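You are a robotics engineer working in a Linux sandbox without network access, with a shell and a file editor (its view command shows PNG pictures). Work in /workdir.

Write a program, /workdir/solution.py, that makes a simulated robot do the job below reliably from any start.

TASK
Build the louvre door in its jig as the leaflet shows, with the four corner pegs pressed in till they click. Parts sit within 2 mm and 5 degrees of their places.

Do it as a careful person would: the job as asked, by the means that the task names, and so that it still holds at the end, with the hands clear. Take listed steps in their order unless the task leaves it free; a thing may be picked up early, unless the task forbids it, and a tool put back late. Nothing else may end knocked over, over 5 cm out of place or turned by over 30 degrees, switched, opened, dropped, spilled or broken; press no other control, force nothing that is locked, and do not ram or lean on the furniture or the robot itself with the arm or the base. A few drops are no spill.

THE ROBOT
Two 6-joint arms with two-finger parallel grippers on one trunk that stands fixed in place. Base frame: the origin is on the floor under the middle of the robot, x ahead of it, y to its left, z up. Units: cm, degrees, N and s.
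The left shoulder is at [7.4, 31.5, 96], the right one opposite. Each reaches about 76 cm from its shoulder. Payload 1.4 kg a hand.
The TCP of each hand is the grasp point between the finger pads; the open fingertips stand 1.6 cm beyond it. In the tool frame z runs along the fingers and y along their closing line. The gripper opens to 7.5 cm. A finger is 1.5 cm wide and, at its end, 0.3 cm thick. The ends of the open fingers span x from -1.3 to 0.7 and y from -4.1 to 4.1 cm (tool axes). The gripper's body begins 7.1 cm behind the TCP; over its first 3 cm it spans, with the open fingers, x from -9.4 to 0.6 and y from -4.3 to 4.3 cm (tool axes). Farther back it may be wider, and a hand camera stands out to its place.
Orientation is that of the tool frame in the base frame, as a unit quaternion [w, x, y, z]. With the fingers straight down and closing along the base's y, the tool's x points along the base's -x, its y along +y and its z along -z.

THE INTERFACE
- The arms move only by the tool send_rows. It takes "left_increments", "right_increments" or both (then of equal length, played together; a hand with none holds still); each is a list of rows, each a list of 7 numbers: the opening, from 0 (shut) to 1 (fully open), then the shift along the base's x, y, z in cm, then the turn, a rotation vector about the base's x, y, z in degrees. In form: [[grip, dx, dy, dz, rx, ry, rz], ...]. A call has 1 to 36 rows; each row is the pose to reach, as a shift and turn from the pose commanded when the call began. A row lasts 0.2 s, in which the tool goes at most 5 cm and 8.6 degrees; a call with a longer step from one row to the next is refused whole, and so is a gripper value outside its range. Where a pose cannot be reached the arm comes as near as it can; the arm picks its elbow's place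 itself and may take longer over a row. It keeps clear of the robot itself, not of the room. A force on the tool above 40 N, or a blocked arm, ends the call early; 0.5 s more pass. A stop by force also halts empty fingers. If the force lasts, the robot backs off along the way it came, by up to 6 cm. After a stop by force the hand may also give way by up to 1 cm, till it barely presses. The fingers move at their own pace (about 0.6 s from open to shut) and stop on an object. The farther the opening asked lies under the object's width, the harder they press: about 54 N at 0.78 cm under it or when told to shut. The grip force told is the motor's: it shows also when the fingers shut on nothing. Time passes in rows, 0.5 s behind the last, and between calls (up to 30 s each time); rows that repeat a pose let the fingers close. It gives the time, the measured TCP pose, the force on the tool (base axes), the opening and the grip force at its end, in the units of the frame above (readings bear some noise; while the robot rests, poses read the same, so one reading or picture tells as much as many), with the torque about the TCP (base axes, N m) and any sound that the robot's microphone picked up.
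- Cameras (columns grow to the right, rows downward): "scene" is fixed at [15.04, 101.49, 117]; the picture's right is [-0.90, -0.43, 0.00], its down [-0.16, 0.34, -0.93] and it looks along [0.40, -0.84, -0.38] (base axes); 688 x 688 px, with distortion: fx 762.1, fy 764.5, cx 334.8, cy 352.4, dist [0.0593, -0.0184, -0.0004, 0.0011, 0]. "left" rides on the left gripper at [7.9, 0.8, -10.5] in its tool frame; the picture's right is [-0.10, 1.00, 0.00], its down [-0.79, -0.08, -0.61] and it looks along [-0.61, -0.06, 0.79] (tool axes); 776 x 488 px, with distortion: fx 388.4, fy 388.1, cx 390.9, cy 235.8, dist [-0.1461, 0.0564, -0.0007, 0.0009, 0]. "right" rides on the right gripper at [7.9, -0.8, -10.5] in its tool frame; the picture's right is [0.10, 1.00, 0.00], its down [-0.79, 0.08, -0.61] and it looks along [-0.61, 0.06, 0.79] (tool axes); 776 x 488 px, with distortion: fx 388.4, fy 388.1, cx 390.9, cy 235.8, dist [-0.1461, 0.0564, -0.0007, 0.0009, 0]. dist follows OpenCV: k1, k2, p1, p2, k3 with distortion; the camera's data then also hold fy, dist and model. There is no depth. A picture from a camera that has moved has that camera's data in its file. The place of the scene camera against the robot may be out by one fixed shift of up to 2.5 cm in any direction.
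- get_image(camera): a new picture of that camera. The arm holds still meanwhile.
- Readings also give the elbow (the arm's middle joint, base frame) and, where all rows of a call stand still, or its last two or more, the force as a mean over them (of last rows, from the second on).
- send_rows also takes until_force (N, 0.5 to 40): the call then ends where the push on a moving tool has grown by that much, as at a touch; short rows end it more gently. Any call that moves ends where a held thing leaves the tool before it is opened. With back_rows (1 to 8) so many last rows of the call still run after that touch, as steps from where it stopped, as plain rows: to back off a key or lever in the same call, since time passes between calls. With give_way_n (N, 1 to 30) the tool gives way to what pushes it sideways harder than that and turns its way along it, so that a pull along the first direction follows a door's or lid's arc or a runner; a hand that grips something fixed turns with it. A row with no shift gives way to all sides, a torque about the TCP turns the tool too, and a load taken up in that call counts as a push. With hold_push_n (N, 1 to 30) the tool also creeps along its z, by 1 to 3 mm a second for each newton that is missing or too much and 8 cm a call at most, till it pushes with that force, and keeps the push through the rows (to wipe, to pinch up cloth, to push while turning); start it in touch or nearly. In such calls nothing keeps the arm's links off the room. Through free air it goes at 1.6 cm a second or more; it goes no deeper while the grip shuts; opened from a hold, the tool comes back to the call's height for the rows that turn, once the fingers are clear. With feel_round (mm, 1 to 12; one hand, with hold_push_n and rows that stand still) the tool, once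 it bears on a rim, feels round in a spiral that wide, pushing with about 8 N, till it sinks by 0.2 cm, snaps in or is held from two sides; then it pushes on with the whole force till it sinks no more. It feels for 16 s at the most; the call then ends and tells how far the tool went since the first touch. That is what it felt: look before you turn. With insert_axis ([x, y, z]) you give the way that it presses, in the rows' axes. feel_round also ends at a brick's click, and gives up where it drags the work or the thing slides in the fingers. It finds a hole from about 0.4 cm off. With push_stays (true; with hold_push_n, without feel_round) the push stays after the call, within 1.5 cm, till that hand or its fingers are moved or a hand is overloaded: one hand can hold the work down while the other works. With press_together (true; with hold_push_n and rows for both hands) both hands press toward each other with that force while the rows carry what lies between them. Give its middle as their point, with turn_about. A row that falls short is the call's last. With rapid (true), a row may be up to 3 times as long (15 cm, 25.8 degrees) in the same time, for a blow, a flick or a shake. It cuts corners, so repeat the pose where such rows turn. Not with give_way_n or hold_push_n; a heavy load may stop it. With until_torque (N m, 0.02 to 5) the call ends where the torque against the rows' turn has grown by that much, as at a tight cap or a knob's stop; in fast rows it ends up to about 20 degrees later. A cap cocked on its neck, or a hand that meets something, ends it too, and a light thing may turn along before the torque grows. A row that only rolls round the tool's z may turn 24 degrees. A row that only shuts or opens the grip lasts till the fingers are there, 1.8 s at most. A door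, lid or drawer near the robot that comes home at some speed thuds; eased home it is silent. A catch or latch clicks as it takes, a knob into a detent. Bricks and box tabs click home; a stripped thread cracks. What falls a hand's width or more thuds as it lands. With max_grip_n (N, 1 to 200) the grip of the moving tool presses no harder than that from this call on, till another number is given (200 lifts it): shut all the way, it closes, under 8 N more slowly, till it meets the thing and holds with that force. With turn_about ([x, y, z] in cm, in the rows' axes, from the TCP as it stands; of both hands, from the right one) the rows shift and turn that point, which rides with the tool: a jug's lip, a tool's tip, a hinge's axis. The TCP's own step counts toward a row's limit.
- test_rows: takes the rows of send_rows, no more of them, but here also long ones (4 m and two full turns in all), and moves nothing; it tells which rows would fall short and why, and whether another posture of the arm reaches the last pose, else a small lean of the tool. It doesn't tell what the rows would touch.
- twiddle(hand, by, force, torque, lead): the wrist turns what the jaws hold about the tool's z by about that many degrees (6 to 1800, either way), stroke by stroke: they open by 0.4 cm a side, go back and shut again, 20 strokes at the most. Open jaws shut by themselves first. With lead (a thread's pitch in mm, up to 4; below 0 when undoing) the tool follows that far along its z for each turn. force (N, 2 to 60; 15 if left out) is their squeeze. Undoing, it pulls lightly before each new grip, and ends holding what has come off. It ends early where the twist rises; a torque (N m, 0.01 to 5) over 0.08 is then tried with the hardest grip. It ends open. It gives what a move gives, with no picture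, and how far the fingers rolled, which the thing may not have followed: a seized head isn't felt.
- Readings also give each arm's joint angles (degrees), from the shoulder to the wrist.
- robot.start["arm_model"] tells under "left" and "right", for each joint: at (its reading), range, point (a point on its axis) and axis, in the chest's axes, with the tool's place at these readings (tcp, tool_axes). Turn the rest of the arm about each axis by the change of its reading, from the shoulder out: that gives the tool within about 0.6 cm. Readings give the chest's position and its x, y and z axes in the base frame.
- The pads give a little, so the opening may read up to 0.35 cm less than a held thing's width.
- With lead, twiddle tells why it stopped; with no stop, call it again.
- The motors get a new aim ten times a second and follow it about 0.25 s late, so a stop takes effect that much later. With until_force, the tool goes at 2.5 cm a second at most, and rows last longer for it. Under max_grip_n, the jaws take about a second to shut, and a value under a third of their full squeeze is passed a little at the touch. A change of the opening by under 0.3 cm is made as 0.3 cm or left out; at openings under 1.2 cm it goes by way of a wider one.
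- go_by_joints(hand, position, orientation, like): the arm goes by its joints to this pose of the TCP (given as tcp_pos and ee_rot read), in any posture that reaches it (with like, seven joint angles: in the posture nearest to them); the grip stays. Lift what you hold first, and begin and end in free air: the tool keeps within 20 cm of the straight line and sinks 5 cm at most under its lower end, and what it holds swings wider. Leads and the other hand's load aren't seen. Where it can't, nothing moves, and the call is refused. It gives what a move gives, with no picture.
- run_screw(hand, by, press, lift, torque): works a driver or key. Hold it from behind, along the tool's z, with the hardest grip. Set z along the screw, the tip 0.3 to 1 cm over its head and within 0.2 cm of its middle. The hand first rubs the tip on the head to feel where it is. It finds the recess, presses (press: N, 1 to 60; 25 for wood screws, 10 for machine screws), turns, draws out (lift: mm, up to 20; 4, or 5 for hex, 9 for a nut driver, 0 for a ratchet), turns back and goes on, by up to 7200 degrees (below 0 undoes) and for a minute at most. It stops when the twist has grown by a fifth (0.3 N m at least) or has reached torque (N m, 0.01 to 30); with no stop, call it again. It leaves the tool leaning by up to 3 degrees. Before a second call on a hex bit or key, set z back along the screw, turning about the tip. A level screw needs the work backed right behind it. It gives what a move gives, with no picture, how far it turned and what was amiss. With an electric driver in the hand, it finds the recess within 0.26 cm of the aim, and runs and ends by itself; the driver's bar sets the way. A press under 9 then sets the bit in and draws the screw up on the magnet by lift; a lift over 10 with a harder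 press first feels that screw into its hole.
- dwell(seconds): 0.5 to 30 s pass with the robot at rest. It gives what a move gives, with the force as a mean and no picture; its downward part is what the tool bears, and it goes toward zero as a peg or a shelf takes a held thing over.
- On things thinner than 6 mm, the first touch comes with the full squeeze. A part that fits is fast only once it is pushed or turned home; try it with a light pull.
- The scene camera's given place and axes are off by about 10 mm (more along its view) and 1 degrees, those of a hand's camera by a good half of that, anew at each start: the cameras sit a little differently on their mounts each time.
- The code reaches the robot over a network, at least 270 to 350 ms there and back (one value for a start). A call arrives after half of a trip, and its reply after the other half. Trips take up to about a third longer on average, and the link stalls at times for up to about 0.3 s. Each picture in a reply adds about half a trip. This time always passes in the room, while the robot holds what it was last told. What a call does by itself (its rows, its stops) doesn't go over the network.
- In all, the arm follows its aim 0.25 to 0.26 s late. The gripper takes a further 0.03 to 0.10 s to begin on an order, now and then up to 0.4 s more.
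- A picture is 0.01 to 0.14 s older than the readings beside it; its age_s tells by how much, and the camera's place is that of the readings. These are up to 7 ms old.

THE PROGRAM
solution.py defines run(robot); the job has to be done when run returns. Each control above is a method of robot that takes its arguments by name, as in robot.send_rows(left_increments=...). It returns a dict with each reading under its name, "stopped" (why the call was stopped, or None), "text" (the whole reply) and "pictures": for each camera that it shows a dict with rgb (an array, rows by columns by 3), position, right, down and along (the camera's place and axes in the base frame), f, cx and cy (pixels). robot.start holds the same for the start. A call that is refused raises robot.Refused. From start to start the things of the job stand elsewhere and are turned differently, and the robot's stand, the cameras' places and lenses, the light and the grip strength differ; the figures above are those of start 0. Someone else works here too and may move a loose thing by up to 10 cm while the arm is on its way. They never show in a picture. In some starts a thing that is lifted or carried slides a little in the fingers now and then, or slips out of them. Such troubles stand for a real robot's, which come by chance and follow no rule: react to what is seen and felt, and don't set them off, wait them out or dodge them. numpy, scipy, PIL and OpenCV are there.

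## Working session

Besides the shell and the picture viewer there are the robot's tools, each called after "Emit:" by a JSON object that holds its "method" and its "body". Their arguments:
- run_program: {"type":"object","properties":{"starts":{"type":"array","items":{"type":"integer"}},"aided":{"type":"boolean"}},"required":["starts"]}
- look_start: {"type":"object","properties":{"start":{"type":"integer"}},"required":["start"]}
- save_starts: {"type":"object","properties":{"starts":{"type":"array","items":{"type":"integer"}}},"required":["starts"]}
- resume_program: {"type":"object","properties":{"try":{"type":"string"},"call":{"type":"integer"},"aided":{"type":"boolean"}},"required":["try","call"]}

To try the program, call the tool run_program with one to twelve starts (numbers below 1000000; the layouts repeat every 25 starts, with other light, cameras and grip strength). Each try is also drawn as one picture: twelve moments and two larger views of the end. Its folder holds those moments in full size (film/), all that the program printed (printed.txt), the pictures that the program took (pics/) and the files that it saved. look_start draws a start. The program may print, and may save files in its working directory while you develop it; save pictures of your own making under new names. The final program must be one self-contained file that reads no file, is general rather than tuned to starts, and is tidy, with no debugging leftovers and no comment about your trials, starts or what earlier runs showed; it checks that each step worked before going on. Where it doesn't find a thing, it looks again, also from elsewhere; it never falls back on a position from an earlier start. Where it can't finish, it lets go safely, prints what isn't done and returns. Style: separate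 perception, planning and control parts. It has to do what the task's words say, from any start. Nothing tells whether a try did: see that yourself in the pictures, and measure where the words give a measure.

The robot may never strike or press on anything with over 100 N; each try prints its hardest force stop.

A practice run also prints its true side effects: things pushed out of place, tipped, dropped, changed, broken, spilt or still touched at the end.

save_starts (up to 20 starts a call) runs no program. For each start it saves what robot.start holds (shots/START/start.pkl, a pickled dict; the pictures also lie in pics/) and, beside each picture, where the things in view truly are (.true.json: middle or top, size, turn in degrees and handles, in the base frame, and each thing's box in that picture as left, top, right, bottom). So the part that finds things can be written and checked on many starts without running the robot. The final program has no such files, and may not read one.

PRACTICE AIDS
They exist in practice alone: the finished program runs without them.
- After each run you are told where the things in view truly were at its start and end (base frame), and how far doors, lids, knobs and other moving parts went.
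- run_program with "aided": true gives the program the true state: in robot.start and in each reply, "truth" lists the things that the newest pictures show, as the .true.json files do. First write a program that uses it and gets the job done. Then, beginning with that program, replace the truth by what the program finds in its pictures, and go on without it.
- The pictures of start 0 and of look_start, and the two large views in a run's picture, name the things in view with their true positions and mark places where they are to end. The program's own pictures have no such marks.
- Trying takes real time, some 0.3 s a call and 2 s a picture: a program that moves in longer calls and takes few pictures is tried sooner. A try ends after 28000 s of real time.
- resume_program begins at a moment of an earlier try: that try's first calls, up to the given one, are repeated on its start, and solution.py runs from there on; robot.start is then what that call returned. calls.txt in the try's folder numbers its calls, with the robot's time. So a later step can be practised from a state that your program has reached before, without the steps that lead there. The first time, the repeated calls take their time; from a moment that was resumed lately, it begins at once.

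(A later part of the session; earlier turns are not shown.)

```bash
cd /workdir && cat src/e_parts.py src/e_scene.py
```

```text
# ======================================================================================
# The parts and their seats
# ======================================================================================

def is_jig_green(rgb):
    return (rgb[..., 1] > rgb[..., 0] - 4) & (rgb[..., 1] > 60)


def is_pale_wood(rgb):
    return (rgb[..., 0] > 110) & (rgb[..., 1] > 0.68 * rgb[..., 0])


def is_brown_wood(rgb):
    return (rgb[..., 0] > 40) & (rgb[..., 1] < 0.86 * rgb[..., 0]) & (rgb[..., 2] > 0.25 * rgb[..., 0])


def is_any_wood(rgb):
    return is_pale_wood(rgb) | is_brown_wood(rgb)


def is_jig_or_door(rgb):
    return is_jig_green(rgb) | is_any_wood(rgb)


def is_dark_wood(rgb):
    return (rgb[..., 0] < 210) & (rgb[..., 1] < 0.74 * rgb[..., 0]) & (rgb[..., 2] > 0.2 * rgb[..., 0])


@dataclasses.dataclass(eq=False)
class Kind:
    """A sort of part."""

    name: str
    count: int
    shape: Shape
    size: tuple             # half sizes
    has_colour: object
    symmetries: list        # the turns that leave it as it is
    askew: tuple            # how far it may be off a level rest: height, roll, pitch
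    least_share: float      # of its edges that the pictures must show
    grip_depth: float = 0   # of the fingertips under its top
    grip_offset: float = 0  # from its middle toward the camera, so that an end is in view

    @property
    def corners(self):
        return np.array(list(itertools.product(BOTH, BOTH, BOTH))) * self.size

    def coloured(self, view, place, others):
        """The share of the points on the part's top that have its colour."""
        length, width, _ = np.minimum(self.size, 9)
        along = np.linspace(-0.8, 0.8, 12) * length
        points = apply(place, np.c_[along, np.resize([0.3, -0.3], 12) * width, 0 * along])
        points[:, 2] += 0.85 / np.max(np.abs(place[2, :3]) / self.size) if self is not PEG else 0.15
        points = points[view.shows(points) & ~others.hide(points, view.camera[:3, 3])]
        return min(1.0, self.has_colour(view.colours(points)).mean() / 0.8) if len(points) else 1.0


AS_IT_IS, END_FOR_END = [np.eye(4)], [np.eye(4), turn(z=180)]
ANY_WAY = END_FOR_END + [turn(x=180), turn(y=180)]
ROUND = [end @ turn(x=angle) for end in END_FOR_END for angle in range(0, 360, 10)]

LEFT_STILE = Kind("left stile", 1, stile_shape(1), (14.5, 1.8, 1.4), is_pale_wood, AS_IT_IS, (0.25, 2, 2), 0.7, 1.7, 2.5)
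RIGHT_STILE = Kind("right stile", 1, stile_shape(-1), (14.5, 1.8, 1.4), is_pale_wood, AS_IT_IS, (0.25, 2, 2), 0.7, 1.7, 2.5)
RAIL = Kind("rail", 2, rail_shape(), (11.5, 1.8, 1.4), is_pale_wood, END_FOR_END, (0.25, 2, 2), 0.7, 1.7, 4.5)
PEG = Kind("peg", 4, PegShape(), (1.5, 0.49, 0.49), is_dark_wood, ROUND, (0.35, 0.01, 7), 0.48, 0.95, 0.0)
SLAT = Kind("slat", 10, slat_shape(), (8.65, 0.31, 1.3), is_pale_wood, ANY_WAY, (0.25, 3, 1), 0.55, 1.2, 3.0)
STRIP = Kind("cover strip", 2, strip_shape(), (10.8, 1.7, 0.42), is_brown_wood, END_FOR_END, (0.4, 8, 3), 0.6, 0.75, 4.5)
TRAY = Kind("tray", 1, tray_shape(), (9.5, 1.18, 0.5), is_any_wood, AS_IT_IS, (0.2, 0.5, 0.5), 0.55)


class Part:
    """A loose part: its pose in the base frame, how sure that is, and how well the pictures bore it out."""

    def __init__(self, kind, place, cov):
        self.kind, self.pose, self.cov = kind, place, cov
        self.hits = self.seen = self.looks = 0

    @property
    def blocks(self):
        return self.kind.shape.blocks.moved(self.pose)

    @property
    def spine(self):
        return apply(self.pose, np.outer(np.linspace(-0.9, 0.9, 9), (self.kind.size[0], 0, 0)))

    @property
    def share(self):
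        return self.hits / max(self.seen, 1)

    @property
    def merit(self):
        return self.hits - 0.8 * (self.seen - self.hits)

    def overlaps(self, other):
        """Whether this is only another reading of the other part, at much the same place."""
        lifts = np.outer(np.arange(-2, 2.1, 0.5), (0, 0, 1))
        body = Blocks([other.pose], [other.kind.size])
        return np.mean(np.min([body.distance(self.spine + lift) for lift in lifts], 0) < 0.3) > 0.3


# How a part is led into its seat: one end goes in first and finds its stop, then the rest follows.
# Each station gives the shift along and across the part, the height, the dip of the first end, and the roll.
LEAD_IN = {
    "stile": [(-0.45, -0.4, 2.4, 3.2, 0), (-0.45, -0.4, 1.05, 3.2, 0), (0.6, -0.4, 1.0, 3.2, 0),
              (0.55, -0.4, 0.35, 0, 0), (0.3, 0.7, 0.3, 0, 0), (0.1, 0.6, -0.6, 0, 0), (0, 0.3, -0.8, 0, 0)],
    "rail": [(-0.35, -0.5, 2.7, 4, 8), (-0.35, -0.5, 1.45, 4, 8), (0.7, -0.5, 1.35, 4, 8), (0.7, -0.5, 0.8, 0, 8),
             (0.4, 0.5, 0.6, 0, 2), (0.2, 0.4, -0.6, 0, 0), (-0.2, 0, -1.2, 0, -1), (0, 0, -1.2, 0, 0)],
    "peg": [(-0.45, 0, 1.5, 20, 0), (-0.45, 0, 0.2, 20, 0), (0.4, 0, 0.1, 20, 0), (0.3, 0, -0.1, 10, 0),
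            (0.2, 0, -0.3, 0, 0), (0, 0, -0.8, 0, 0)],
    "slat": [(-0.3, 0, 4.0, 4, 0), (-0.3, 0, 2.7, 4, 0), (0.45, 0, 2.7, 4, 0),
             (0.45, 0, 1.7, 0, 0), (0, 0, 1.0, 0, 0), (0, 0, -0.6, 0, 0)],
    "strip": [(0, -0.4, 1.9, 0, 18), (0, -0.4, 0.55, 0, 18), (0, 0.4, 0.45, 0, 18), (0, 0.3, 0.2, 0, 9),
              (0, 0.15, -0.1, 0, 0), (0, 0, -1.0, 0, 0)],
}


class Seat:
    """A part's place in the jig's frame, with the parts that guide it there and the side on which it has a stop."""

    def __init__(self, name, kind, nominal, lead_in, guides=(), stop_side=1):
        self.name, self.kind, self.nominal = name, kind, nominal
        self.lead_in, self.guides, self.stop_side = lead_in, guides, stop_side
        self.taken, self.done = None, False

    def stations(self, tool):
        """The tool's poses on the way in, for a tool that has this pose once the part is home."""
        if self.kind is PEG:
            lean = tool[:3, 2] + 0.1 * tool[:3, 0]
            foot = shift(*self.pose[:3, 3] - (0, 0, PegShape.HALF)) @ turn(z=np.degrees(np.arctan2(lean[1], lean[0])))
        else:
            foot = self.pose @ shift(z=self.kind.shape.points[:, 2].min())
        return np.array([foot @ shift(along, self.stop_side * across, height) @ turn(y=dip) @ turn(x=-self.stop_side * roll)
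                         for along, across, height, dip, roll in self.lead_in]) @ inverse(foot) @ tool

    @property
    def pose(self):
        """Where the part belongs, given where its guides have come to lie."""
        moves = [to_twist(inverse(self.nominal) @ level(guide.taken @ inverse(guide.nominal), 0) @ self.nominal)
                 for guide in self.guides]
        return self.nominal @ from_twist(np.mean(moves, 0)) if moves else self.nominal

    @property
    def way_out(self):
        return UP if self.kind is PEG else self.pose[:3, 2]

    def height_of(self, place):
        """How far a part with this pose stands out of the seat; being aside counts, too."""
        home = self.turned_like(self.pose, place)
        marks = np.outer(BOTH, (1.5, 0, 0)) if self.kind is PEG else self.kind.corners
        offsets = apply(place, marks) - apply(home, marks)
        heights = offsets @ self.way_out
        return max(heights.max(), np.linalg.norm(offsets - np.outer(heights, self.way_out), axis=1).max() - 0.35)

    def note(self, place):
        """A part with this pose has been seen to sit here."""
        place = self.turned_like(place, self.nominal)
        self.taken = place if self.kind in (PEG, SLAT) else level(place, self.nominal[2, 3])

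    def turned_like(self, seat_pose, place):
        """The one among the equal poses in this seat that is nearest to the given pose."""
        return max((seat_pose @ symmetry for symmetry in self.kind.symmetries),
                   key=lambda option: np.sum(option[:3, :3] * place[:3, :3]))


def leaflet_steps():
    """The seats, step by step."""
    sides, ends = {"left": 1, "right": -1}, {"far": 1, "near": -1}
    stiles = [Seat(f"{side} stile", kind, shift(0, 9.7 * sides[side], 1.4), LEAD_IN["stile"], (), sides[side])
              for side, kind in zip(sides, (LEFT_STILE, RIGHT_STILE))]
    rails = [Seat(f"{end} rail", RAIL, shift(12.7 * ends[end], 0, 1.4) @ turn(z=90), LEAD_IN["rail"], stiles, ends[end])
             for end in ends]
    pegs = [Seat(f"{end} {side} peg", PEG, shift(12.7 * ends[end], 9.7 * sides[side], 3.6) @ turn(y=90), LEAD_IN["peg"], [rail])
            for end, rail in zip(ends, rails) for side in sides]
    slats = [Seat(f"slat {k + 1}", SLAT, shift(9 - 2 * k, 0, 1.65) @ turn(y=-SLANT) @ turn(z=90), LEAD_IN["slat"], stiles)
             for k in range(SLAT.count)]
    strips = [Seat(f"{side} cover strip", STRIP, shift(0, 9.7 * sides[side], DOOR_TOP + 0.42), LEAD_IN["strip"], [stile])
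              for side, stile in zip(sides, stiles)]
    return stiles, rails, pegs, slats, strips


# ======================================================================================
# Perception: the jig and the parts on the bench
# ======================================================================================

JIG = jig_shape()
CHEST = Blocks.box((-15, -43.8, 79), (16.3, 43.8, 85.2))
ARM_NOISE = spread(0.08, 0.08, 0.08, 0.15, 0.15, 0.15)
PLAY = spread(0.03, 0.03, 0.01, 0.05, 0.03, 0.15)


class Scene:
    """What is known about the bench."""

    def __init__(self, calibration):
        self.calibration, self.parts, self.steps = calibration, [], leaflet_steps()
        self.load = None
        self.fixtures = CHEST + Blocks.box((0, -120, 60), (120, 120, BENCH))
        self.red_at_foot = 0.0

    @property
    def jig(self):
        return self.calibration.jig()

    @property
    def seats(self):
        return list(itertools.chain(*self.steps))

    def door(self, without=None):
        """The jig with the parts in it as one shape."""
        shape = Shape()
        shape.include(JIG, np.eye(4))
        for seat in self.seats:
            if seat.taken is not None and seat is not without:
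                shape.include(seat.kind.shape, seat.taken)
        return shape

    def keep_off_leaflet(self):
        """The leaflet leans back on a stand behind the jig."""
        foot = shift(self.jig[0, 3] + 19.5, self.jig[1, 3], BENCH) @ turn(y=24)
        self.fixtures += Blocks.box((0, -22, -1), (12, 22, 32), foot)

    def loose(self, *without):
        return sum((part.blocks for part in self.parts if part not in without), Blocks())

    def obstacles(self, *without):
        return self.fixtures + self.door().blocks.moved(self.jig) + self.loose(*without)

    def known(self, kind):
        return [part for part in self.parts if part.kind is kind]

    def missing(self, kind):
        return kind.count - len(self.known(kind)) - sum(seat.kind is kind and seat.taken is not None for seat in self.seats)

    def arm_doubt(self, view, place):
        """Covariance of a pose in a picture that stems from the arm, as a twist about that pose."""
        if view.doubt is None:
            view.doubt = self.calibration.tool_spread(view.hand, backward(view.hand, view.reading)) + 2 * ARM_NOISE
        return carry_spread(view.doubt, inverse(place) @ view.tool)

    # ---- the jig

    def find_jig(self, view, expected=()):
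        """Search the whole picture for the jig."""
        self.calibration.hold_jig()
        colour = is_jig_green if self.steps[0][0].taken is None else is_jig_or_door
        guesses = [guess @ turn(z=90 * round((heading(self.jig) - heading(guess)) / 90))
                   for guess in itertools.islice(propose([view], (16.1, 13.3), colour, JIG_FLOOR), 3)]
        fits = [locate(view, self.door(), guess, self.arm_doubt(view, guess) + spread(2.5, 2.5, 0.1, 0.1, 0.1, 5),
                       self.hiding(view), searches=3, enough=0.76) for guess in [*guesses, *expected]]
        LOG("    find jig", [(fit.count, round(fit.share, 2), fit.pose[:2, 3].round(1).tolist()) for fit in fits])  # dev
        fits = [fit for fit in fits if fit.share > 0.6 and fit.count > 90]
        if not fits:
            return None
        fit = max(fits, key=lambda fit: fit.merit)
        self.calibration.forget_jig(fit.pose)
        return self.learn(view, fit)

    def hiding(self, view):
        """What may hide the door in this picture."""
        load = self.load
        held = load.part.kind.shape.blocks.moved(view.tool @ load.held) if load and load.hand == view.hand else Blocks()
        return held + self.loose() + CHEST

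    def sight_jig(self, view, least_share=0.5):
        """The jig's pose as this picture shows it, or None."""
        self.calibration.loosen_jig(0.04, 0.08)
        fit = locate(view, self.door(), self.jig, self.arm_doubt(view, self.jig), self.hiding(view), enough=0.72)
        LOG(f"    door v{view.number} n={fit.count} s={fit.share:.2f}", to_twist(inverse(view.tool) @ self.jig @ inverse(fit.pose) @ view.tool))  # dev
        if fit.share < least_share or fit.count < 30:
            return None
        return self.learn(view, fit)

    def learn(self, view, fit):
        tool_in_jig = inverse(fit.pose) @ view.tool
        cov = carry_spread(2 * np.linalg.inv(fit.information + 0.1 * np.eye(6)), inverse(tool_in_jig)) + ARM_NOISE
        self.calibration.learn(view.hand, backward(view.hand, view.reading), tool_in_jig, cov)
        view.tool = self.calibration.truly(view.hand, view.reading)
        return view.tool @ inverse(tool_in_jig)

    def weigh_corners(self, view, jig):
        """Gather evidence on which end of the jig has the red corners."""
        for end, side in itertools.product(BOTH, BOTH):
            points = apply(jig, [(end * 15.3, side * y, 1.0) for y in (9.5, 10.3, 11.0)]
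                           + [(end * x, side * 12.3, 1.0) for x in (12.5, 13.3, 14.0)])
            red, green, _ = view.colours(points[view.shows(points)]).T
            self.red_at_foot -= end * np.sum((red - green) / (red + green + 1) - 0.2)

    def sight_seated(self, view, jig, seat, guess, cov):
        """Fit a part that lies in the jig; the poses are in the jig's frame."""
        fit = locate(view, seat.kind.shape, jig @ guess, cov, self.hiding(view) + self.door(seat).blocks.moved(jig))
        fit.pose = inverse(jig) @ fit.pose
        return fit

    def sight_in_seat(self, view, seat):
        """The fit of the part that was put into this seat, or None."""
        jig, kind = self.sight_jig(view), seat.kind
        if jig is None:
            return None
        covs = [spread(0.8, 0.08, 0.08, 0.01, 2, 2)] if kind is PEG else \
            [spread(0.12, 0.1, 0.15, 1, 0.6, 0.5), spread(0.5, 0.4, 0.8, 5, 3, 2)]
        fits = [self.sight_seated(view, jig, seat, seat.taken, cov) for cov in covs]
        fit = fits[0] if fits[0].merit > 0.8 * fits[-1].merit else fits[-1]
        return fit if fit.share > kind.least_share and fit.count > 12 else None

    def sight_guides(self, view, jig, seat):
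        """The parts that lead another one in have some play in the jig."""
        for guide in seat.guides:
            fit = self.sight_seated(view, jig, guide, guide.taken, PLAY)
            if fit.share > 0.6:
                guide.taken = level(fit.pose, guide.nominal[2, 3])

    # ---- loose parts

    def follow(self, part, views, others):
        """Correct a part's pose by each picture that shows it; gives its pose as the last of them shows it."""
        def cover(view):
            return (view.shows(part.spine) / np.linalg.norm(part.spine - view.camera[:3, 3], axis=1)).mean()

        shown = None
        for view in sorted((view for view in views if cover(view) > 0.003), key=cover, reverse=True)[:4]:
            total = part.cov + self.arm_doubt(view, part.pose)
            fit = locate(view, part.kind.shape, part.pose, total, others, searches=1 + 2 * (len(views) == 1))
            move = to_twist(inverse(part.pose) @ fit.pose)
            coloured = part.kind.coloured(view, fit.pose, others)
            part.hits += coloured * fit.count - move @ np.linalg.solve(total, move)
            part.seen += len(fit.seen)
            if coloured * fit.share > 0.4 and fit.count > 12:
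                gain, shown = part.cov @ np.linalg.inv(total), fit
                part.pose = part.pose @ from_twist(gain @ move)
                part.cov, part.looks = part.cov - gain @ (total - fit.cov) @ gain.T, part.looks + 1
            elif part.seen > 100 and part.share < 0.3:
                break
        return shown

    def candidates(self, views, kinds, rolls, heights, count, one_by_one):
        """Parts of these like kinds, rolled about their length by one of these angles, that the pictures may show."""
        first, others = kinds[0], self.obstacles()
        length, width, depth = np.take(first.size, [0, 2, 1] if rolls[0] % 180 else [0, 1, 2])
        cov = spread(0.1 * length + 0.3, 0.3, *first.askew, 1 + 10 / length)
        clear = []
        for height, group in itertools.product(heights, [[view] for view in views] if one_by_one else [views]):
            tops = (top for top in propose(group, (min(length, 11.2), width), first.has_colour, height)
                    if others.distance(top[None, :3, 3])[0] > 0.2 + 0.6 * (first is SLAT))
            for top in itertools.islice(tops, count):
                tries = [Part(kind, top @ shift(z=-depth) @ turn(z=yaw) @ turn(x=roll), carry_spread(cov, turn(x=-roll)))
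                         for kind in kinds for roll in rolls for yaw in ((0,) if kind.symmetries[1:] else (0, 180))]
                if not any(map(tries[0].overlaps, clear)):
                    for part in tries:
                        self.follow(part, views, others)
                    best = max(tries, key=lambda part: part.merit)
                    clear += [best] * (best.share > first.least_share + 0.15 and best.looks >= 2)
                    yield best

    def likely(self, views, kinds, rolls, heights, one_by_one):
        """The candidates for the missing parts of these kinds, best first, as long as any is missing."""
        missing = sum(map(self.missing, kinds))
        found = self.candidates(views, kinds, rolls, heights, missing + 3, one_by_one) if missing else ()
        for part in sorted(found, key=lambda part: -part.merit):
            if self.missing(part.kind) > 0 and not any(part.overlaps(other) for other in self.parts):
                yield part

    def add(self, part):
        """Note a loose part; it cannot be inside what it lies on."""
        up = np.abs(part.pose[2, :3])
        depth = PegShape.RADIUS if part.kind is PEG and up[0] < 0.7 else np.min(part.kind.size / np.maximum(up, 1e-6))
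        below = part.pose[:3, 3] - np.outer(np.arange(0, depth, 0.02), UP)
        part.pose = shift(z=0.02 * np.sum(self.obstacles().distance(below) < 0)) @ part.pose
        self.parts.append(part)
        LOG(f"  found {part.kind.name} {part.pose[:3, 3]} yaw {heading(part.pose):.0f} tilt {tilt(part.pose):.0f} share {part.share:.2f}")  # dev

    def discover(self, views, kinds, rolls, heights):
        """Note the parts of these kinds that are still missing and that the pictures show."""
        for one_by_one in (False, True):
            for part in self.likely(views, kinds, rolls, heights, one_by_one):
                if part.share > part.kind.least_share and part.looks >= 2:
                    self.add(part)

    def discover_stray(self, views, kind):
        """Look for a part of this kind on any of the things that it may have come to lie on."""
        before = len(self.parts)
        for roll in (0,) if kind is PEG else (0, 90, 180, 270)[:2 if kind is SLAT else 4]:
            thickness = 2 * kind.size[1 if roll % 180 else 2]
            for support in (TRAY_TOP, BENCH, JIG_FLOOR + PANEL, JIG_FLOOR + DOOR_TOP, 77.7, 76.0):
                self.discover(views, (kind,), (roll,), (support + thickness - 0.5 * (kind is PEG),))
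                if len(self.parts) > before:
                    return True
        return False

    # ---- the part in the hand

    def sight_load(self, view, fresh=False):
        """Correct the held part's pose in the tool frame; it may have slid in the fingers."""
        kind, held = self.load.part.kind, self.load.held
        steady, slid = spread(0.04, 0.02, 0.04, 0.15, 0.4, 0.15), spread(0.5, 0.04, 0.4, 0.7, 5, 0.7)
        options = []
        for cov, handicap in ((spread(0.25, 0.05, 0.2, 0.7, 2, 0.7) if fresh else steady, 0), (slid, 14)):
            fit = locate(view, kind.shape, view.tool @ held, carry_spread(cov, inverse(held) @ shift(z=1.0)))
            options.append((fit.merit - handicap, fit))
        fit = max(options, key=lambda option: option[0])[1]
        LOG(f"    held v{view.number} n={fit.count} s={fit.share:.2f}", to_twist(inverse(held) @ inverse(view.tool) @ fit.pose), "SLID" * (fit is options[1][1]))  # dev
        if fit.share > 0.45:
            self.load.held = inverse(view.tool) @ fit.pose
```

```bash
cd /workdir && cat src/c_arm.py src/d_perception.py
```

```text
# ======================================================================================
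# Arm model
# ======================================================================================

SIDE = {"left": 1, "right": -1}
JOINT_LOW = np.array([-148.0, -88, 2, -88, 2, -118])
JOINT_HIGH = np.array([173.0, 118, 175, 88, 178, 118])
JOINT_STIFFNESS = np.array([90.0, 110, 85, 10, 10, 10])  # N m per radian
SHOULDER_OFFSET, UPPER_ARM, FOREARM, ELBOW_BEND, WRIST_LINK = 2.0, 26.4, 25.225, 13.76, 7.4
WRIST_TO_TCP = np.array([4.4, 0, 16.6])


def arm_base(hand):
    return np.array([6.0, 30.0 * SIDE[hand], 96.0])


def arm_points(hand, joints):
    """Shoulder, elbow, wrist pitch joint and wrist middle, and the tool's axes."""
    side = SIDE[hand]
    swing = rot(z=-side * joints[0])
    pitches = np.radians([joints[1], joints[1] + joints[2] - ELBOW_BEND, joints[1] + joints[2] + joints[3]])
    links = np.array([UPPER_ARM, FOREARM, WRIST_LINK])[:, None] * np.c_[np.sin(pitches), np.zeros(3), np.cos(pitches)]
    points = np.cumsum(np.vstack([[SHOULDER_OFFSET, 0, 0], links]), 0) @ swing.T + arm_base(hand)
    axes = swing @ rot(y=np.degrees(pitches[2])) @ rot(x=-side * (joints[4] - 90)) @ rot(z=-side * joints[5])
    return points, axes


def forward(hand, joints):
    points, axes = arm_points(hand, joints)
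    return pose(points[3] + axes @ WRIST_TO_TCP, axes)


def backward(hand, tools):
    """Joint angles for one tool pose or an array of them; the elbow is straight where it is out of reach."""
    side, axes = SIDE[hand], tools[..., :3, :3]
    wrist = tools[..., :3, 3] - axes @ WRIST_TO_TCP - arm_base(hand)
    swing = np.arctan2(wrist[..., 1], wrist[..., 0])
    cos, sin = np.cos(swing)[..., None], np.sin(swing)[..., None]
    outward, across = cos * axes[..., 0, :] + sin * axes[..., 1, :], cos * axes[..., 1, :] - sin * axes[..., 0, :]
    pitch = np.arctan2(outward[..., 2], axes[..., 2, 2]) % (2 * np.pi)
    out = np.hypot(wrist[..., 0], wrist[..., 1]) - SHOULDER_OFFSET - WRIST_LINK * np.sin(pitch)
    up = wrist[..., 2] - WRIST_LINK * np.cos(pitch)
    bend = np.clip((out ** 2 + up ** 2 - UPPER_ARM ** 2 - FOREARM ** 2) / (2 * UPPER_ARM * FOREARM), -1, 1)
    elbow = np.arccos(bend)
    lift = np.arctan2(out, up) - np.arctan2(FOREARM * np.sin(elbow), UPPER_ARM + FOREARM * bend)
    elbow = elbow + np.radians(ELBOW_BEND)
    return np.degrees(np.stack([-side * swing, lift, elbow, pitch - lift - elbow,
                                np.pi / 2 + side * np.arcsin(np.clip(across[..., 2], -1, 1)),
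                                -side * np.arctan2(across[..., 0], across[..., 1])], -1))


def give(hand, joints, force):
    """By how much the soft joints yield when the fingertips push with this force."""
    tips = np.array([apply(forward(hand, joints + step), (0, 0, FINGER_TIP)) for step in np.vstack([np.zeros(6), np.eye(6) * 0.01])])
    torques = np.degrees(tips[1:] - tips[0]) @ force
    return np.degrees(torques / JOINT_STIFFNESS)


def joint_room(joints):
    """Degrees left to the nearest joint limit or to a straight elbow; negative if there is none."""
    room = np.minimum(joints - JOINT_LOW, JOINT_HIGH - joints).min(-1)
    return np.minimum(room, (joints[..., 2] - ELBOW_BEND - 10) / 2)


class Calibration:
    """Maps joint readings to true tool poses: joint offsets, sag and the arm's foot, learnt from sightings of the jig."""

    ARM_SIGMAS = [1.5, 1.5, 1.5, 2.5, 2.5, 3.5] + [0.7, 0.7, 1.5, 1.0] + [0.5, 0.4, 0.3, 0.6, 0.6, 0.3]
    SIZE = len(ARM_SIGMAS)

    def __init__(self):
        self.state = np.zeros(2 * self.SIZE + 3)
        self.cov = np.diag(np.square(self.ARM_SIGMAS * 2 + [1.0] * 3))
        self.forget_jig(np.eye(4))

    def forget_jig(self, guess):
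        self.state[-3:] = guess[0, 3], guess[1, 3], heading(guess)
        self.hold_jig()
        self.loosen_jig(5, 10)

    def hold_jig(self):
        self.cov[-3:], self.cov[:, -3:] = 0, 0

    def loosen_jig(self, distance, angle):
        self.cov[-3:, -3:] += np.diag(np.square([distance, distance, angle]))

    def jig(self, state=None):
        x, y, yaw = (self.state if state is None else state)[-3:]
        return pose((x, y, JIG_FLOOR), rot(z=yaw))

    def tool(self, hand, joints, state=None):
        own = (self.state if state is None else state)[self.SIZE * HANDS.index(hand):][:self.SIZE]
        points, axes = arm_points(hand, joints)
        weight = points[3] + 5 * axes[:, 2]
        hinge = np.cross([0, 0, 1], points[0] - arm_base(hand)) / SHOULDER_OFFSET
        hinges = np.array([hinge, hinge, hinge, -SIDE[hand] * np.cross(hinge, points[3] - points[2]) / WRIST_LINK])
        levers = np.einsum("ij,ij->i", np.cross(weight - points, [0, 0, -1]), hinges)
        sag = np.r_[0, own[6:10] * (levers - [35, 25, 0, 0]) / [20, 20, 12, 12], 0]
        foot = pose(arm_base(hand))
        return foot @ from_twist(own[10:]) @ inverse(foot) @ forward(hand, joints + own[:6] + sag)

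    def truly(self, hand, reading):
        """The true pose of the tool for a pose that is read."""
        joints = backward(hand, reading)
        return self.tool(hand, joints) @ inverse(forward(hand, joints)) @ reading

    def as_read(self, hand, tool):
        """The pose that is read when the tool truly has this one."""
        reading = tool
        for _ in range(4):
            reading = tool @ inverse(self.truly(hand, reading)) @ reading
        return reading

    def room(self, hand, tools):
        """About how far the joints stay from their limits at these true poses."""
        joints = backward(hand, tools)
        return np.minimum(joint_room(joints), joint_room(joints - self.state[self.SIZE * HANDS.index(hand):][:6]))

    def slopes(self, function):
        here = inverse(function(self.state))
        return np.stack([to_twist(here @ function(self.state + step)) / 0.01
                         for step in np.eye(len(self.state)) * 0.01], 1)

    def tool_spread(self, hand, joints):
        """How far the tool may be from where it is thought to be, relative to the jig."""
        slopes = self.slopes(lambda state: inverse(self.jig(state)) @ self.tool(hand, joints, state))
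        return slopes @ self.cov @ slopes.T

    def learn(self, hand, joints, tool_in_jig, cov):
        """Take in one measured pose of the tool relative to the jig."""
        def predicted(state):
            return inverse(self.jig(state)) @ self.tool(hand, joints, state)

        before = self.state.copy()
        for _ in range(2):
            slopes = self.slopes(predicted)
            miss = to_twist(inverse(predicted(self.state)) @ tool_in_jig) + slopes @ (self.state - before)
            gain = self.cov @ slopes.T @ np.linalg.inv(slopes @ self.cov @ slopes.T + cov)
            self.state = before + gain @ miss
        self.cov = self.cov - gain @ slopes @ self.cov
        self.cov = (self.cov + self.cov.T) / 2


# ======================================================================================
# Perception: pictures and the fitting of shapes to their edges
# ======================================================================================

ANGLE_BINS = 12
BENCH_AREA = (6, -78), (82, 82)


def picture_pose(picture):
    left, _, right = np.linalg.svd(np.array([picture["right"], picture["down"], picture["along"]]).T)
    return pose(picture["position"], left @ right)


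def sample(image, pixels):
    """Bilinear values of an image at pixels given as rows x columns x 2."""
    pixels = pixels.astype(np.float32)
    return cv2.remap(image, pixels[..., 0], pixels[..., 1], cv2.INTER_LINEAR, borderMode=cv2.BORDER_REPLICATE)


def edge_distances(slope_x, slope_y, strength):
    """For each edge direction, every pixel's distance from the nearest such edge, in quarters of a pixel."""
    channel = (slope_x ** 2 + slope_y ** 2).argmax(2)[..., None]
    dx, dy = (np.take_along_axis(slope, channel, 2)[..., 0] for slope in (slope_x, slope_y))
    edges = cv2.Canny((dx * 16).astype(np.int16), (dy * 16).astype(np.int16), 8 * strength, 16 * strength,
                      L2gradient=True) > 0
    angle = np.arctan2(dy, dx) % np.pi * (ANGLE_BINS / np.pi)
    half = ANGLE_BINS / 2
    gaps = ((~edges | (np.abs((angle - k + half) % ANGLE_BINS - half) > 1)).astype(np.uint8) for k in range(ANGLE_BINS))
    return np.stack([cv2.convertScaleAbs(cv2.distanceTransform(gap, cv2.DIST_L2, 3), alpha=4) for gap in gaps])


def without_cast(image):
    """The picture with colours such that the gripper's body, at its lower edge, has its usual warm black."""
    body = np.median(image[400:440, 230:540].reshape(-1, 3), 0) + 1
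    gains = np.clip(np.array([1.16, 1, 0.86]) * body[1] / body, 0.75, 1.3).astype(np.float32)
    return (255 - 255 * (1 - image.clip(0, 255) / 255) ** gains).astype(np.uint8)


def angle_bin(along):
    return np.round(np.arctan2(along[..., 0], -along[..., 1]) % np.pi * (ANGLE_BINS / np.pi)).astype(int) % ANGLE_BINS


class View:
    """One picture of a hand camera, with the camera's pose and the part that the gripper leaves free."""

    def __init__(self, picture, tool, mount, opening=None, hand=None, reading=None):
        self.picture, self.rgb = picture, picture["rgb"]
        self.height, self.width = self.rgb.shape[:2]
        self.focal = np.array([picture["f"], picture["fy"]])
        self.centre = np.array([picture["cx"], picture["cy"]])
        self.dist = np.array(picture["dist"], float)
        self.tool, self.mount, self.hand, self.reading = tool, mount, hand, reading
        smooth = cv2.GaussianBlur(self.rgb.astype(np.float32), (0, 0), 0.7)
        self.slope_x = cv2.Sobel(smooth, -1, 1, 0, ksize=3) / 8
        self.slope_y = cv2.Sobel(smooth, -1, 0, 1, ksize=3) / 8
        self.balanced = without_cast(smooth)
        self.free = self.clear_of_gripper(opening)
        self.doubt = self._distances = None

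    @property
    def camera(self):
        return self.tool @ self.mount

    def edge_distance(self, bins, rows, columns):
        if self._distances is None:
            grain = np.median(np.abs(self.slope_x).max(2))
            self._distances = edge_distances(self.slope_x, self.slope_y, np.clip(4.5 * grain, 3.0, 6.0))
        return self._distances[bins, rows, columns] / 4

    def clear_of_gripper(self, opening):
        covered = np.zeros((self.height, self.width), np.uint8)
        for piece in gripper_pieces(opening) if opening is not None else ():
            pixels = self.project(apply(inverse(self.mount), piece))
            cv2.fillConvexPoly(covered, cv2.convexHull(pixels.round().astype(np.int32)), 1)
        covered[[0, -1]] = covered[:, [0, -1]] = 1
        return cv2.dilate(covered, np.ones((7, 7))) == 0

    def project(self, points):
        """Pixels of points given in the camera's frame."""
        depth = np.maximum(points[..., 2], 0.5)
        x, y = points[..., 0] / depth, points[..., 1] / depth
        k1, k2, p1, p2, k3 = self.dist
        r = np.minimum(x * x + y * y, 2.5)
        gain = 1 + r * (k1 + r * (k2 + r * k3))
        return np.stack([x * gain + 2 * p1 * x * y + p2 * (r + 2 * x * x),
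                         y * gain + p1 * (r + 2 * y * y) + 2 * p2 * x * y], -1) * self.focal + self.centre

    def pixels(self, points):
        """Pixels of points given in the base frame."""
        return self.project(apply(inverse(self.camera), points))

    def indices(self, pixels):
        return (pixels[..., 1].round().clip(0, self.height - 1).astype(int),
                pixels[..., 0].round().clip(0, self.width - 1).astype(int))

    def shows(self, points):
        return self.free[self.indices(self.pixels(points))] & (apply(inverse(self.camera), points)[..., 2] > 3)

    def colours(self, points):
        return self.balanced[self.indices(self.pixels(points))].astype(float)


class Sighting:
    """A shape's pose as fitted in one picture."""

    def __init__(self, place, information, cov, seen, hits):
        self.pose, self.information, self.cov = place, information, cov
        self.seen, self.hits = seen, hits
        self.count = int(hits.sum())
        self.share = self.count / max(len(seen), 1)

    @property
    def merit(self):
        return self.count - 0.6 * (len(self.seen) - self.count)


def visible_edges(view, shape, place, others):
    """The shape's edge samples that nothing hides, with their pixels and their directions in the picture."""
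    to_camera = inverse(view.camera) @ place
    eye = inverse(to_camera)[:3, 3]
    points, tangents = shape.edges(eye)
    inside = apply(to_camera, points)
    pixels = view.project(inside)
    along = view.project(apply(to_camera, points + 0.02 * tangents)) - pixels
    length = np.linalg.norm(along, axis=1)
    seen = np.flatnonzero((inside[:, 2] > 3) & (length * inside[:, 2] > 0.005 * view.focal[0]))
    blocks = shape.blocks if others is None else shape.blocks + others.moved(inverse(place))
    seen = seen[~blocks.hide(points[seen], eye)]
    return seen, points[seen], pixels[seen], along[seen] / length[seen, None]


def search_pose(view, shape, place, cov, others=None, rounds=10, tries=300):
    """Annealed random search for the pose at which the shape's edges lie on edges of the picture."""
    _, points, pixels, along = visible_edges(view, shape, place, others)
    keep = np.flatnonzero((np.abs(pixels - view.centre) < view.centre + 40).all(1))
    keep = RANDOM.permutation(keep)[:220]
    if len(keep) < 8:
        return place
    points, bins = points[keep], angle_bin(along[keep])
    to_camera, stiffness = inverse(view.camera) @ place, np.linalg.inv(cov)
    mean, scatter, blur = np.zeros(6), cov, None
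    for step in range(rounds):
        twists = RANDOM.multivariate_normal(mean, scatter, tries * (4 if step == 0 else 1))
        twists[0] = mean
        turns = Rotation.from_rotvec(np.radians(twists[:, 3:])).as_matrix()
        pixels = view.project(apply(to_camera, points @ turns.transpose(0, 2, 1) + twists[:, None, :3]))
        blur = np.clip(np.median(pixels.std(0)) / 3, 1.5, 8) if blur is None else max(1.2, 0.8 * blur)
        rows, columns = view.indices(pixels)
        match = 1 / (1 + (view.edge_distance(bins, rows, columns) / blur) ** 2) - 0.45
        score = (match * view.free[rows, columns]).sum(1) - 0.5 * ((twists @ stiffness) * twists).sum(1)
        best = twists[np.argsort(-score)[:tries // 10]]
        mean, scatter = best[:8].mean(0), 1.1 * np.cov(best.T) + 1e-4 * cov
    return place @ from_twist(best[0])


def edge_peaks(view, pixels, along, reach):
    """Offsets and strengths of the picture's edges across each sample."""
    normals = np.c_[-along[:, 1], along[:, 0]]
    steps = np.arange(-reach - 1, reach + 2.0)
    lines = pixels[:, None] + steps[None, :, None] * normals[:, None]
    dx, dy = (sum(sample(slope, lines + aside * along[:, None]) for aside in (-1.5, 0, 1.5)) / 3
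              for slope in (view.slope_x, view.slope_y))
    across = np.linalg.norm(dx * normals[:, :1, None] + dy * normals[:, 1:, None], axis=2)
    askew = np.linalg.norm(dx * along[:, :1, None] + dy * along[:, 1:, None], axis=2)[:, 1:-1]
    before, here, after = across[:, :-2], across[:, 1:-1], across[:, 2:]
    peak = (here > before) & (here >= after) & (here > 3) & (askew < 0.45 * here)
    offsets = steps[1:-1] + np.where(peak, 0.5 * (before - after) / np.minimum(before - 2 * here + after, -1e-6), 0)
    return normals, offsets, np.where(peak, here, 0)


def refine_pose(view, shape, place, guess, cov, others=None, reaches=(4, 3)):
    """Robust least squares on the edges near the shape's outline, held to the guess by its covariance."""
    stiffness, to_view = np.linalg.inv(cov), inverse(view.camera)
    nudges = [from_twist(step) for step in np.eye(6) * 0.01]
    for reach in reaches:
        seen, points, pixels, along = visible_edges(view, shape, place, others)
        free = view.free[view.indices(pixels)]
        seen, points, pixels, along = seen[free], points[free], pixels[free], along[free]
        if len(seen) < 6:
            return Sighting(place, np.zeros((6, 6)), cov, seen, np.zeros(len(seen), bool))
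        normals, offsets, strengths = edge_peaks(view, pixels, along, reach)
        rows = np.arange(len(seen))

        def across(at):
            return ((view.project(apply(to_view @ at, points)) - pixels) * normals).sum(1)

        slopes = np.stack([across(place @ nudge) for nudge in nudges], 1) / 0.01
        for width in np.maximum(reach * np.array([0.6, 0.45, 0.35, 0.28, 0.25]), 0.7):
            now = across(place)
            appeal = np.sqrt(strengths) * np.exp(-0.5 * ((offsets - now[:, None]) / (1.5 * width)) ** 2)
            chosen = appeal.argmax(1)
            found, miss = appeal[rows, chosen] > 1e-3, offsets[rows, chosen] - now
            weights = found / (1 + (miss / width) ** 2) ** 2
            information = slopes.T @ (slopes * weights[:, None])
            pull = slopes.T @ (weights * miss) - stiffness @ to_twist(inverse(guess) @ place)
            place = place @ from_twist(np.linalg.solve(information + stiffness, pull))
    return Sighting(place, information, np.linalg.inv(information + stiffness), seen, found & (np.abs(miss) < 1.3))


def locate(view, shape, guess, cov, others=None, searches=2, enough=None):
    """The best fit of a shape near a guess; cov is the guess's covariance in the shape's own frame.

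    With `enough`, the search is repeated for a while till the picture shows that share of the edges.
    """
    def worth(fit):
        away = to_twist(inverse(guess) @ fit.pose)
        return fit.merit - 0.5 * away @ np.linalg.solve(cov, away)

    best = refine_pose(view, shape, guess, guess, cov, others)
    for count in range(searches if enough is None else 8 * searches):
        if count >= searches and best.share > enough:
            break
        start = search_pose(view, shape, guess, cov, others)
        reaches = (4, 3) if count < searches else (12, 8, 5, 3)
        best = max(best, refine_pose(view, shape, start, guess, cov, others, reaches), key=worth)
    return best


def propose(views, half_sizes, has_colour, height):
    """Flat poses, best first, at which a rectangle at this height matches the pictures' edges and colour."""
    length, width = half_sizes
    cell = 0.5 if width > 5 else 0.25 if length > 5 else 0.15
    middles = np.array([view.camera[:2, 3] + 22 * view.camera[:2, 2] for view in views])
    low, high = np.maximum(middles.min(0) - 36, BENCH_AREA[0]), np.minimum(middles.max(0) + 36, BENCH_AREA[1])
    ground = np.stack([*np.meshgrid(*map(np.arange, low, high, (cell, cell)), [height], indexing="ij")], -1)[:, :, 0]
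    layers, weights = np.zeros((ANGLE_BINS + 1, *ground.shape[:2]), np.float32), 0.0
    for view in views:
        pixels, away = view.pixels(ground), np.linalg.norm(ground - view.camera[:3, 3], axis=2)
        weight = view.shows(ground) * ((view.camera[2, 3] - height) / away) ** 2
        rows, columns = view.indices(pixels)
        per_x, per_y = np.gradient(pixels, axis=(0, 1))
        for k, angle in enumerate(np.arange(ANGLE_BINS) * np.pi / ANGLE_BINS):
            gap = view.edge_distance(angle_bin(per_x * np.cos(angle) + per_y * np.sin(angle)), rows, columns)
            layers[k] += weight * (1 / (1 + (gap * away / view.focal[0] / (1.4 * cell)) ** 2) - 0.4)
        layers[-1] += weight * np.where(has_colour(view.balanced[rows, columns].astype(np.float32)), 0.2, -1.0)
        weights = weights + weight
    margin = int(np.hypot(length, width) / cell) + 2
    layers = np.pad((layers / np.maximum(weights, 0.3)).astype(np.float32), ((0, 0), (margin,) * 2, (margin,) * 2))
    outline, inside = rectangle(length, width, 3 * cell)
    best, best_yaw = np.zeros(ground.shape[:2], np.float32), np.zeros(ground.shape[:2])
    for yaw in np.arange(0, 180, 100 * cell / length):
        along = outline.tangents @ rot(z=yaw).T
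        bins = np.round(np.arctan2(along[:, 1], along[:, 0]) * ANGLE_BINS / np.pi).astype(int) % ANGLE_BINS
        places = np.round(np.vstack([outline.points, inside]) @ rot(z=yaw).T / cell).astype(int) + margin
        score = np.zeros_like(best)
        for k, (x, y, _) in zip(np.r_[bins, [-1] * len(inside)], places):
            score += layers[k, x:x + len(best), y:y + best.shape[1]]
        best_yaw[score > best] = yaw
        np.maximum(best, score, out=best)
    best /= 0.6 * len(outline.points) + 0.2 * len(inside)
    while best.max() > 0.15:
        peak = np.unravel_index(best.argmax(), best.shape)
        found = pose(ground[peak], rot(z=best_yaw[peak]))
        best[(np.abs(apply(inverse(found), ground)[..., :2]) < (length, max(width, 0.8))).all(2)] = 0
        yield found


def rectangle(length, width, spacing):
    """The outline of a rectangle with these half sizes, and some points within it."""
    outline = Shape()
    for e in BOTH:
        outline.line((-length, e * width, 0), (length, e * width, 0), max(7, int(1.3 * length / spacing)))
        outline.line((e * length, -width, 0), (e * length, width, 0), max(3, int(1.3 * width / spacing)))
    along = np.linspace(-0.85, 0.85, max(6, int(length / spacing)))
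    return outline, np.c_[along * length, np.resize([0.45, -0.45], len(along)) * width, 0 * along]
```

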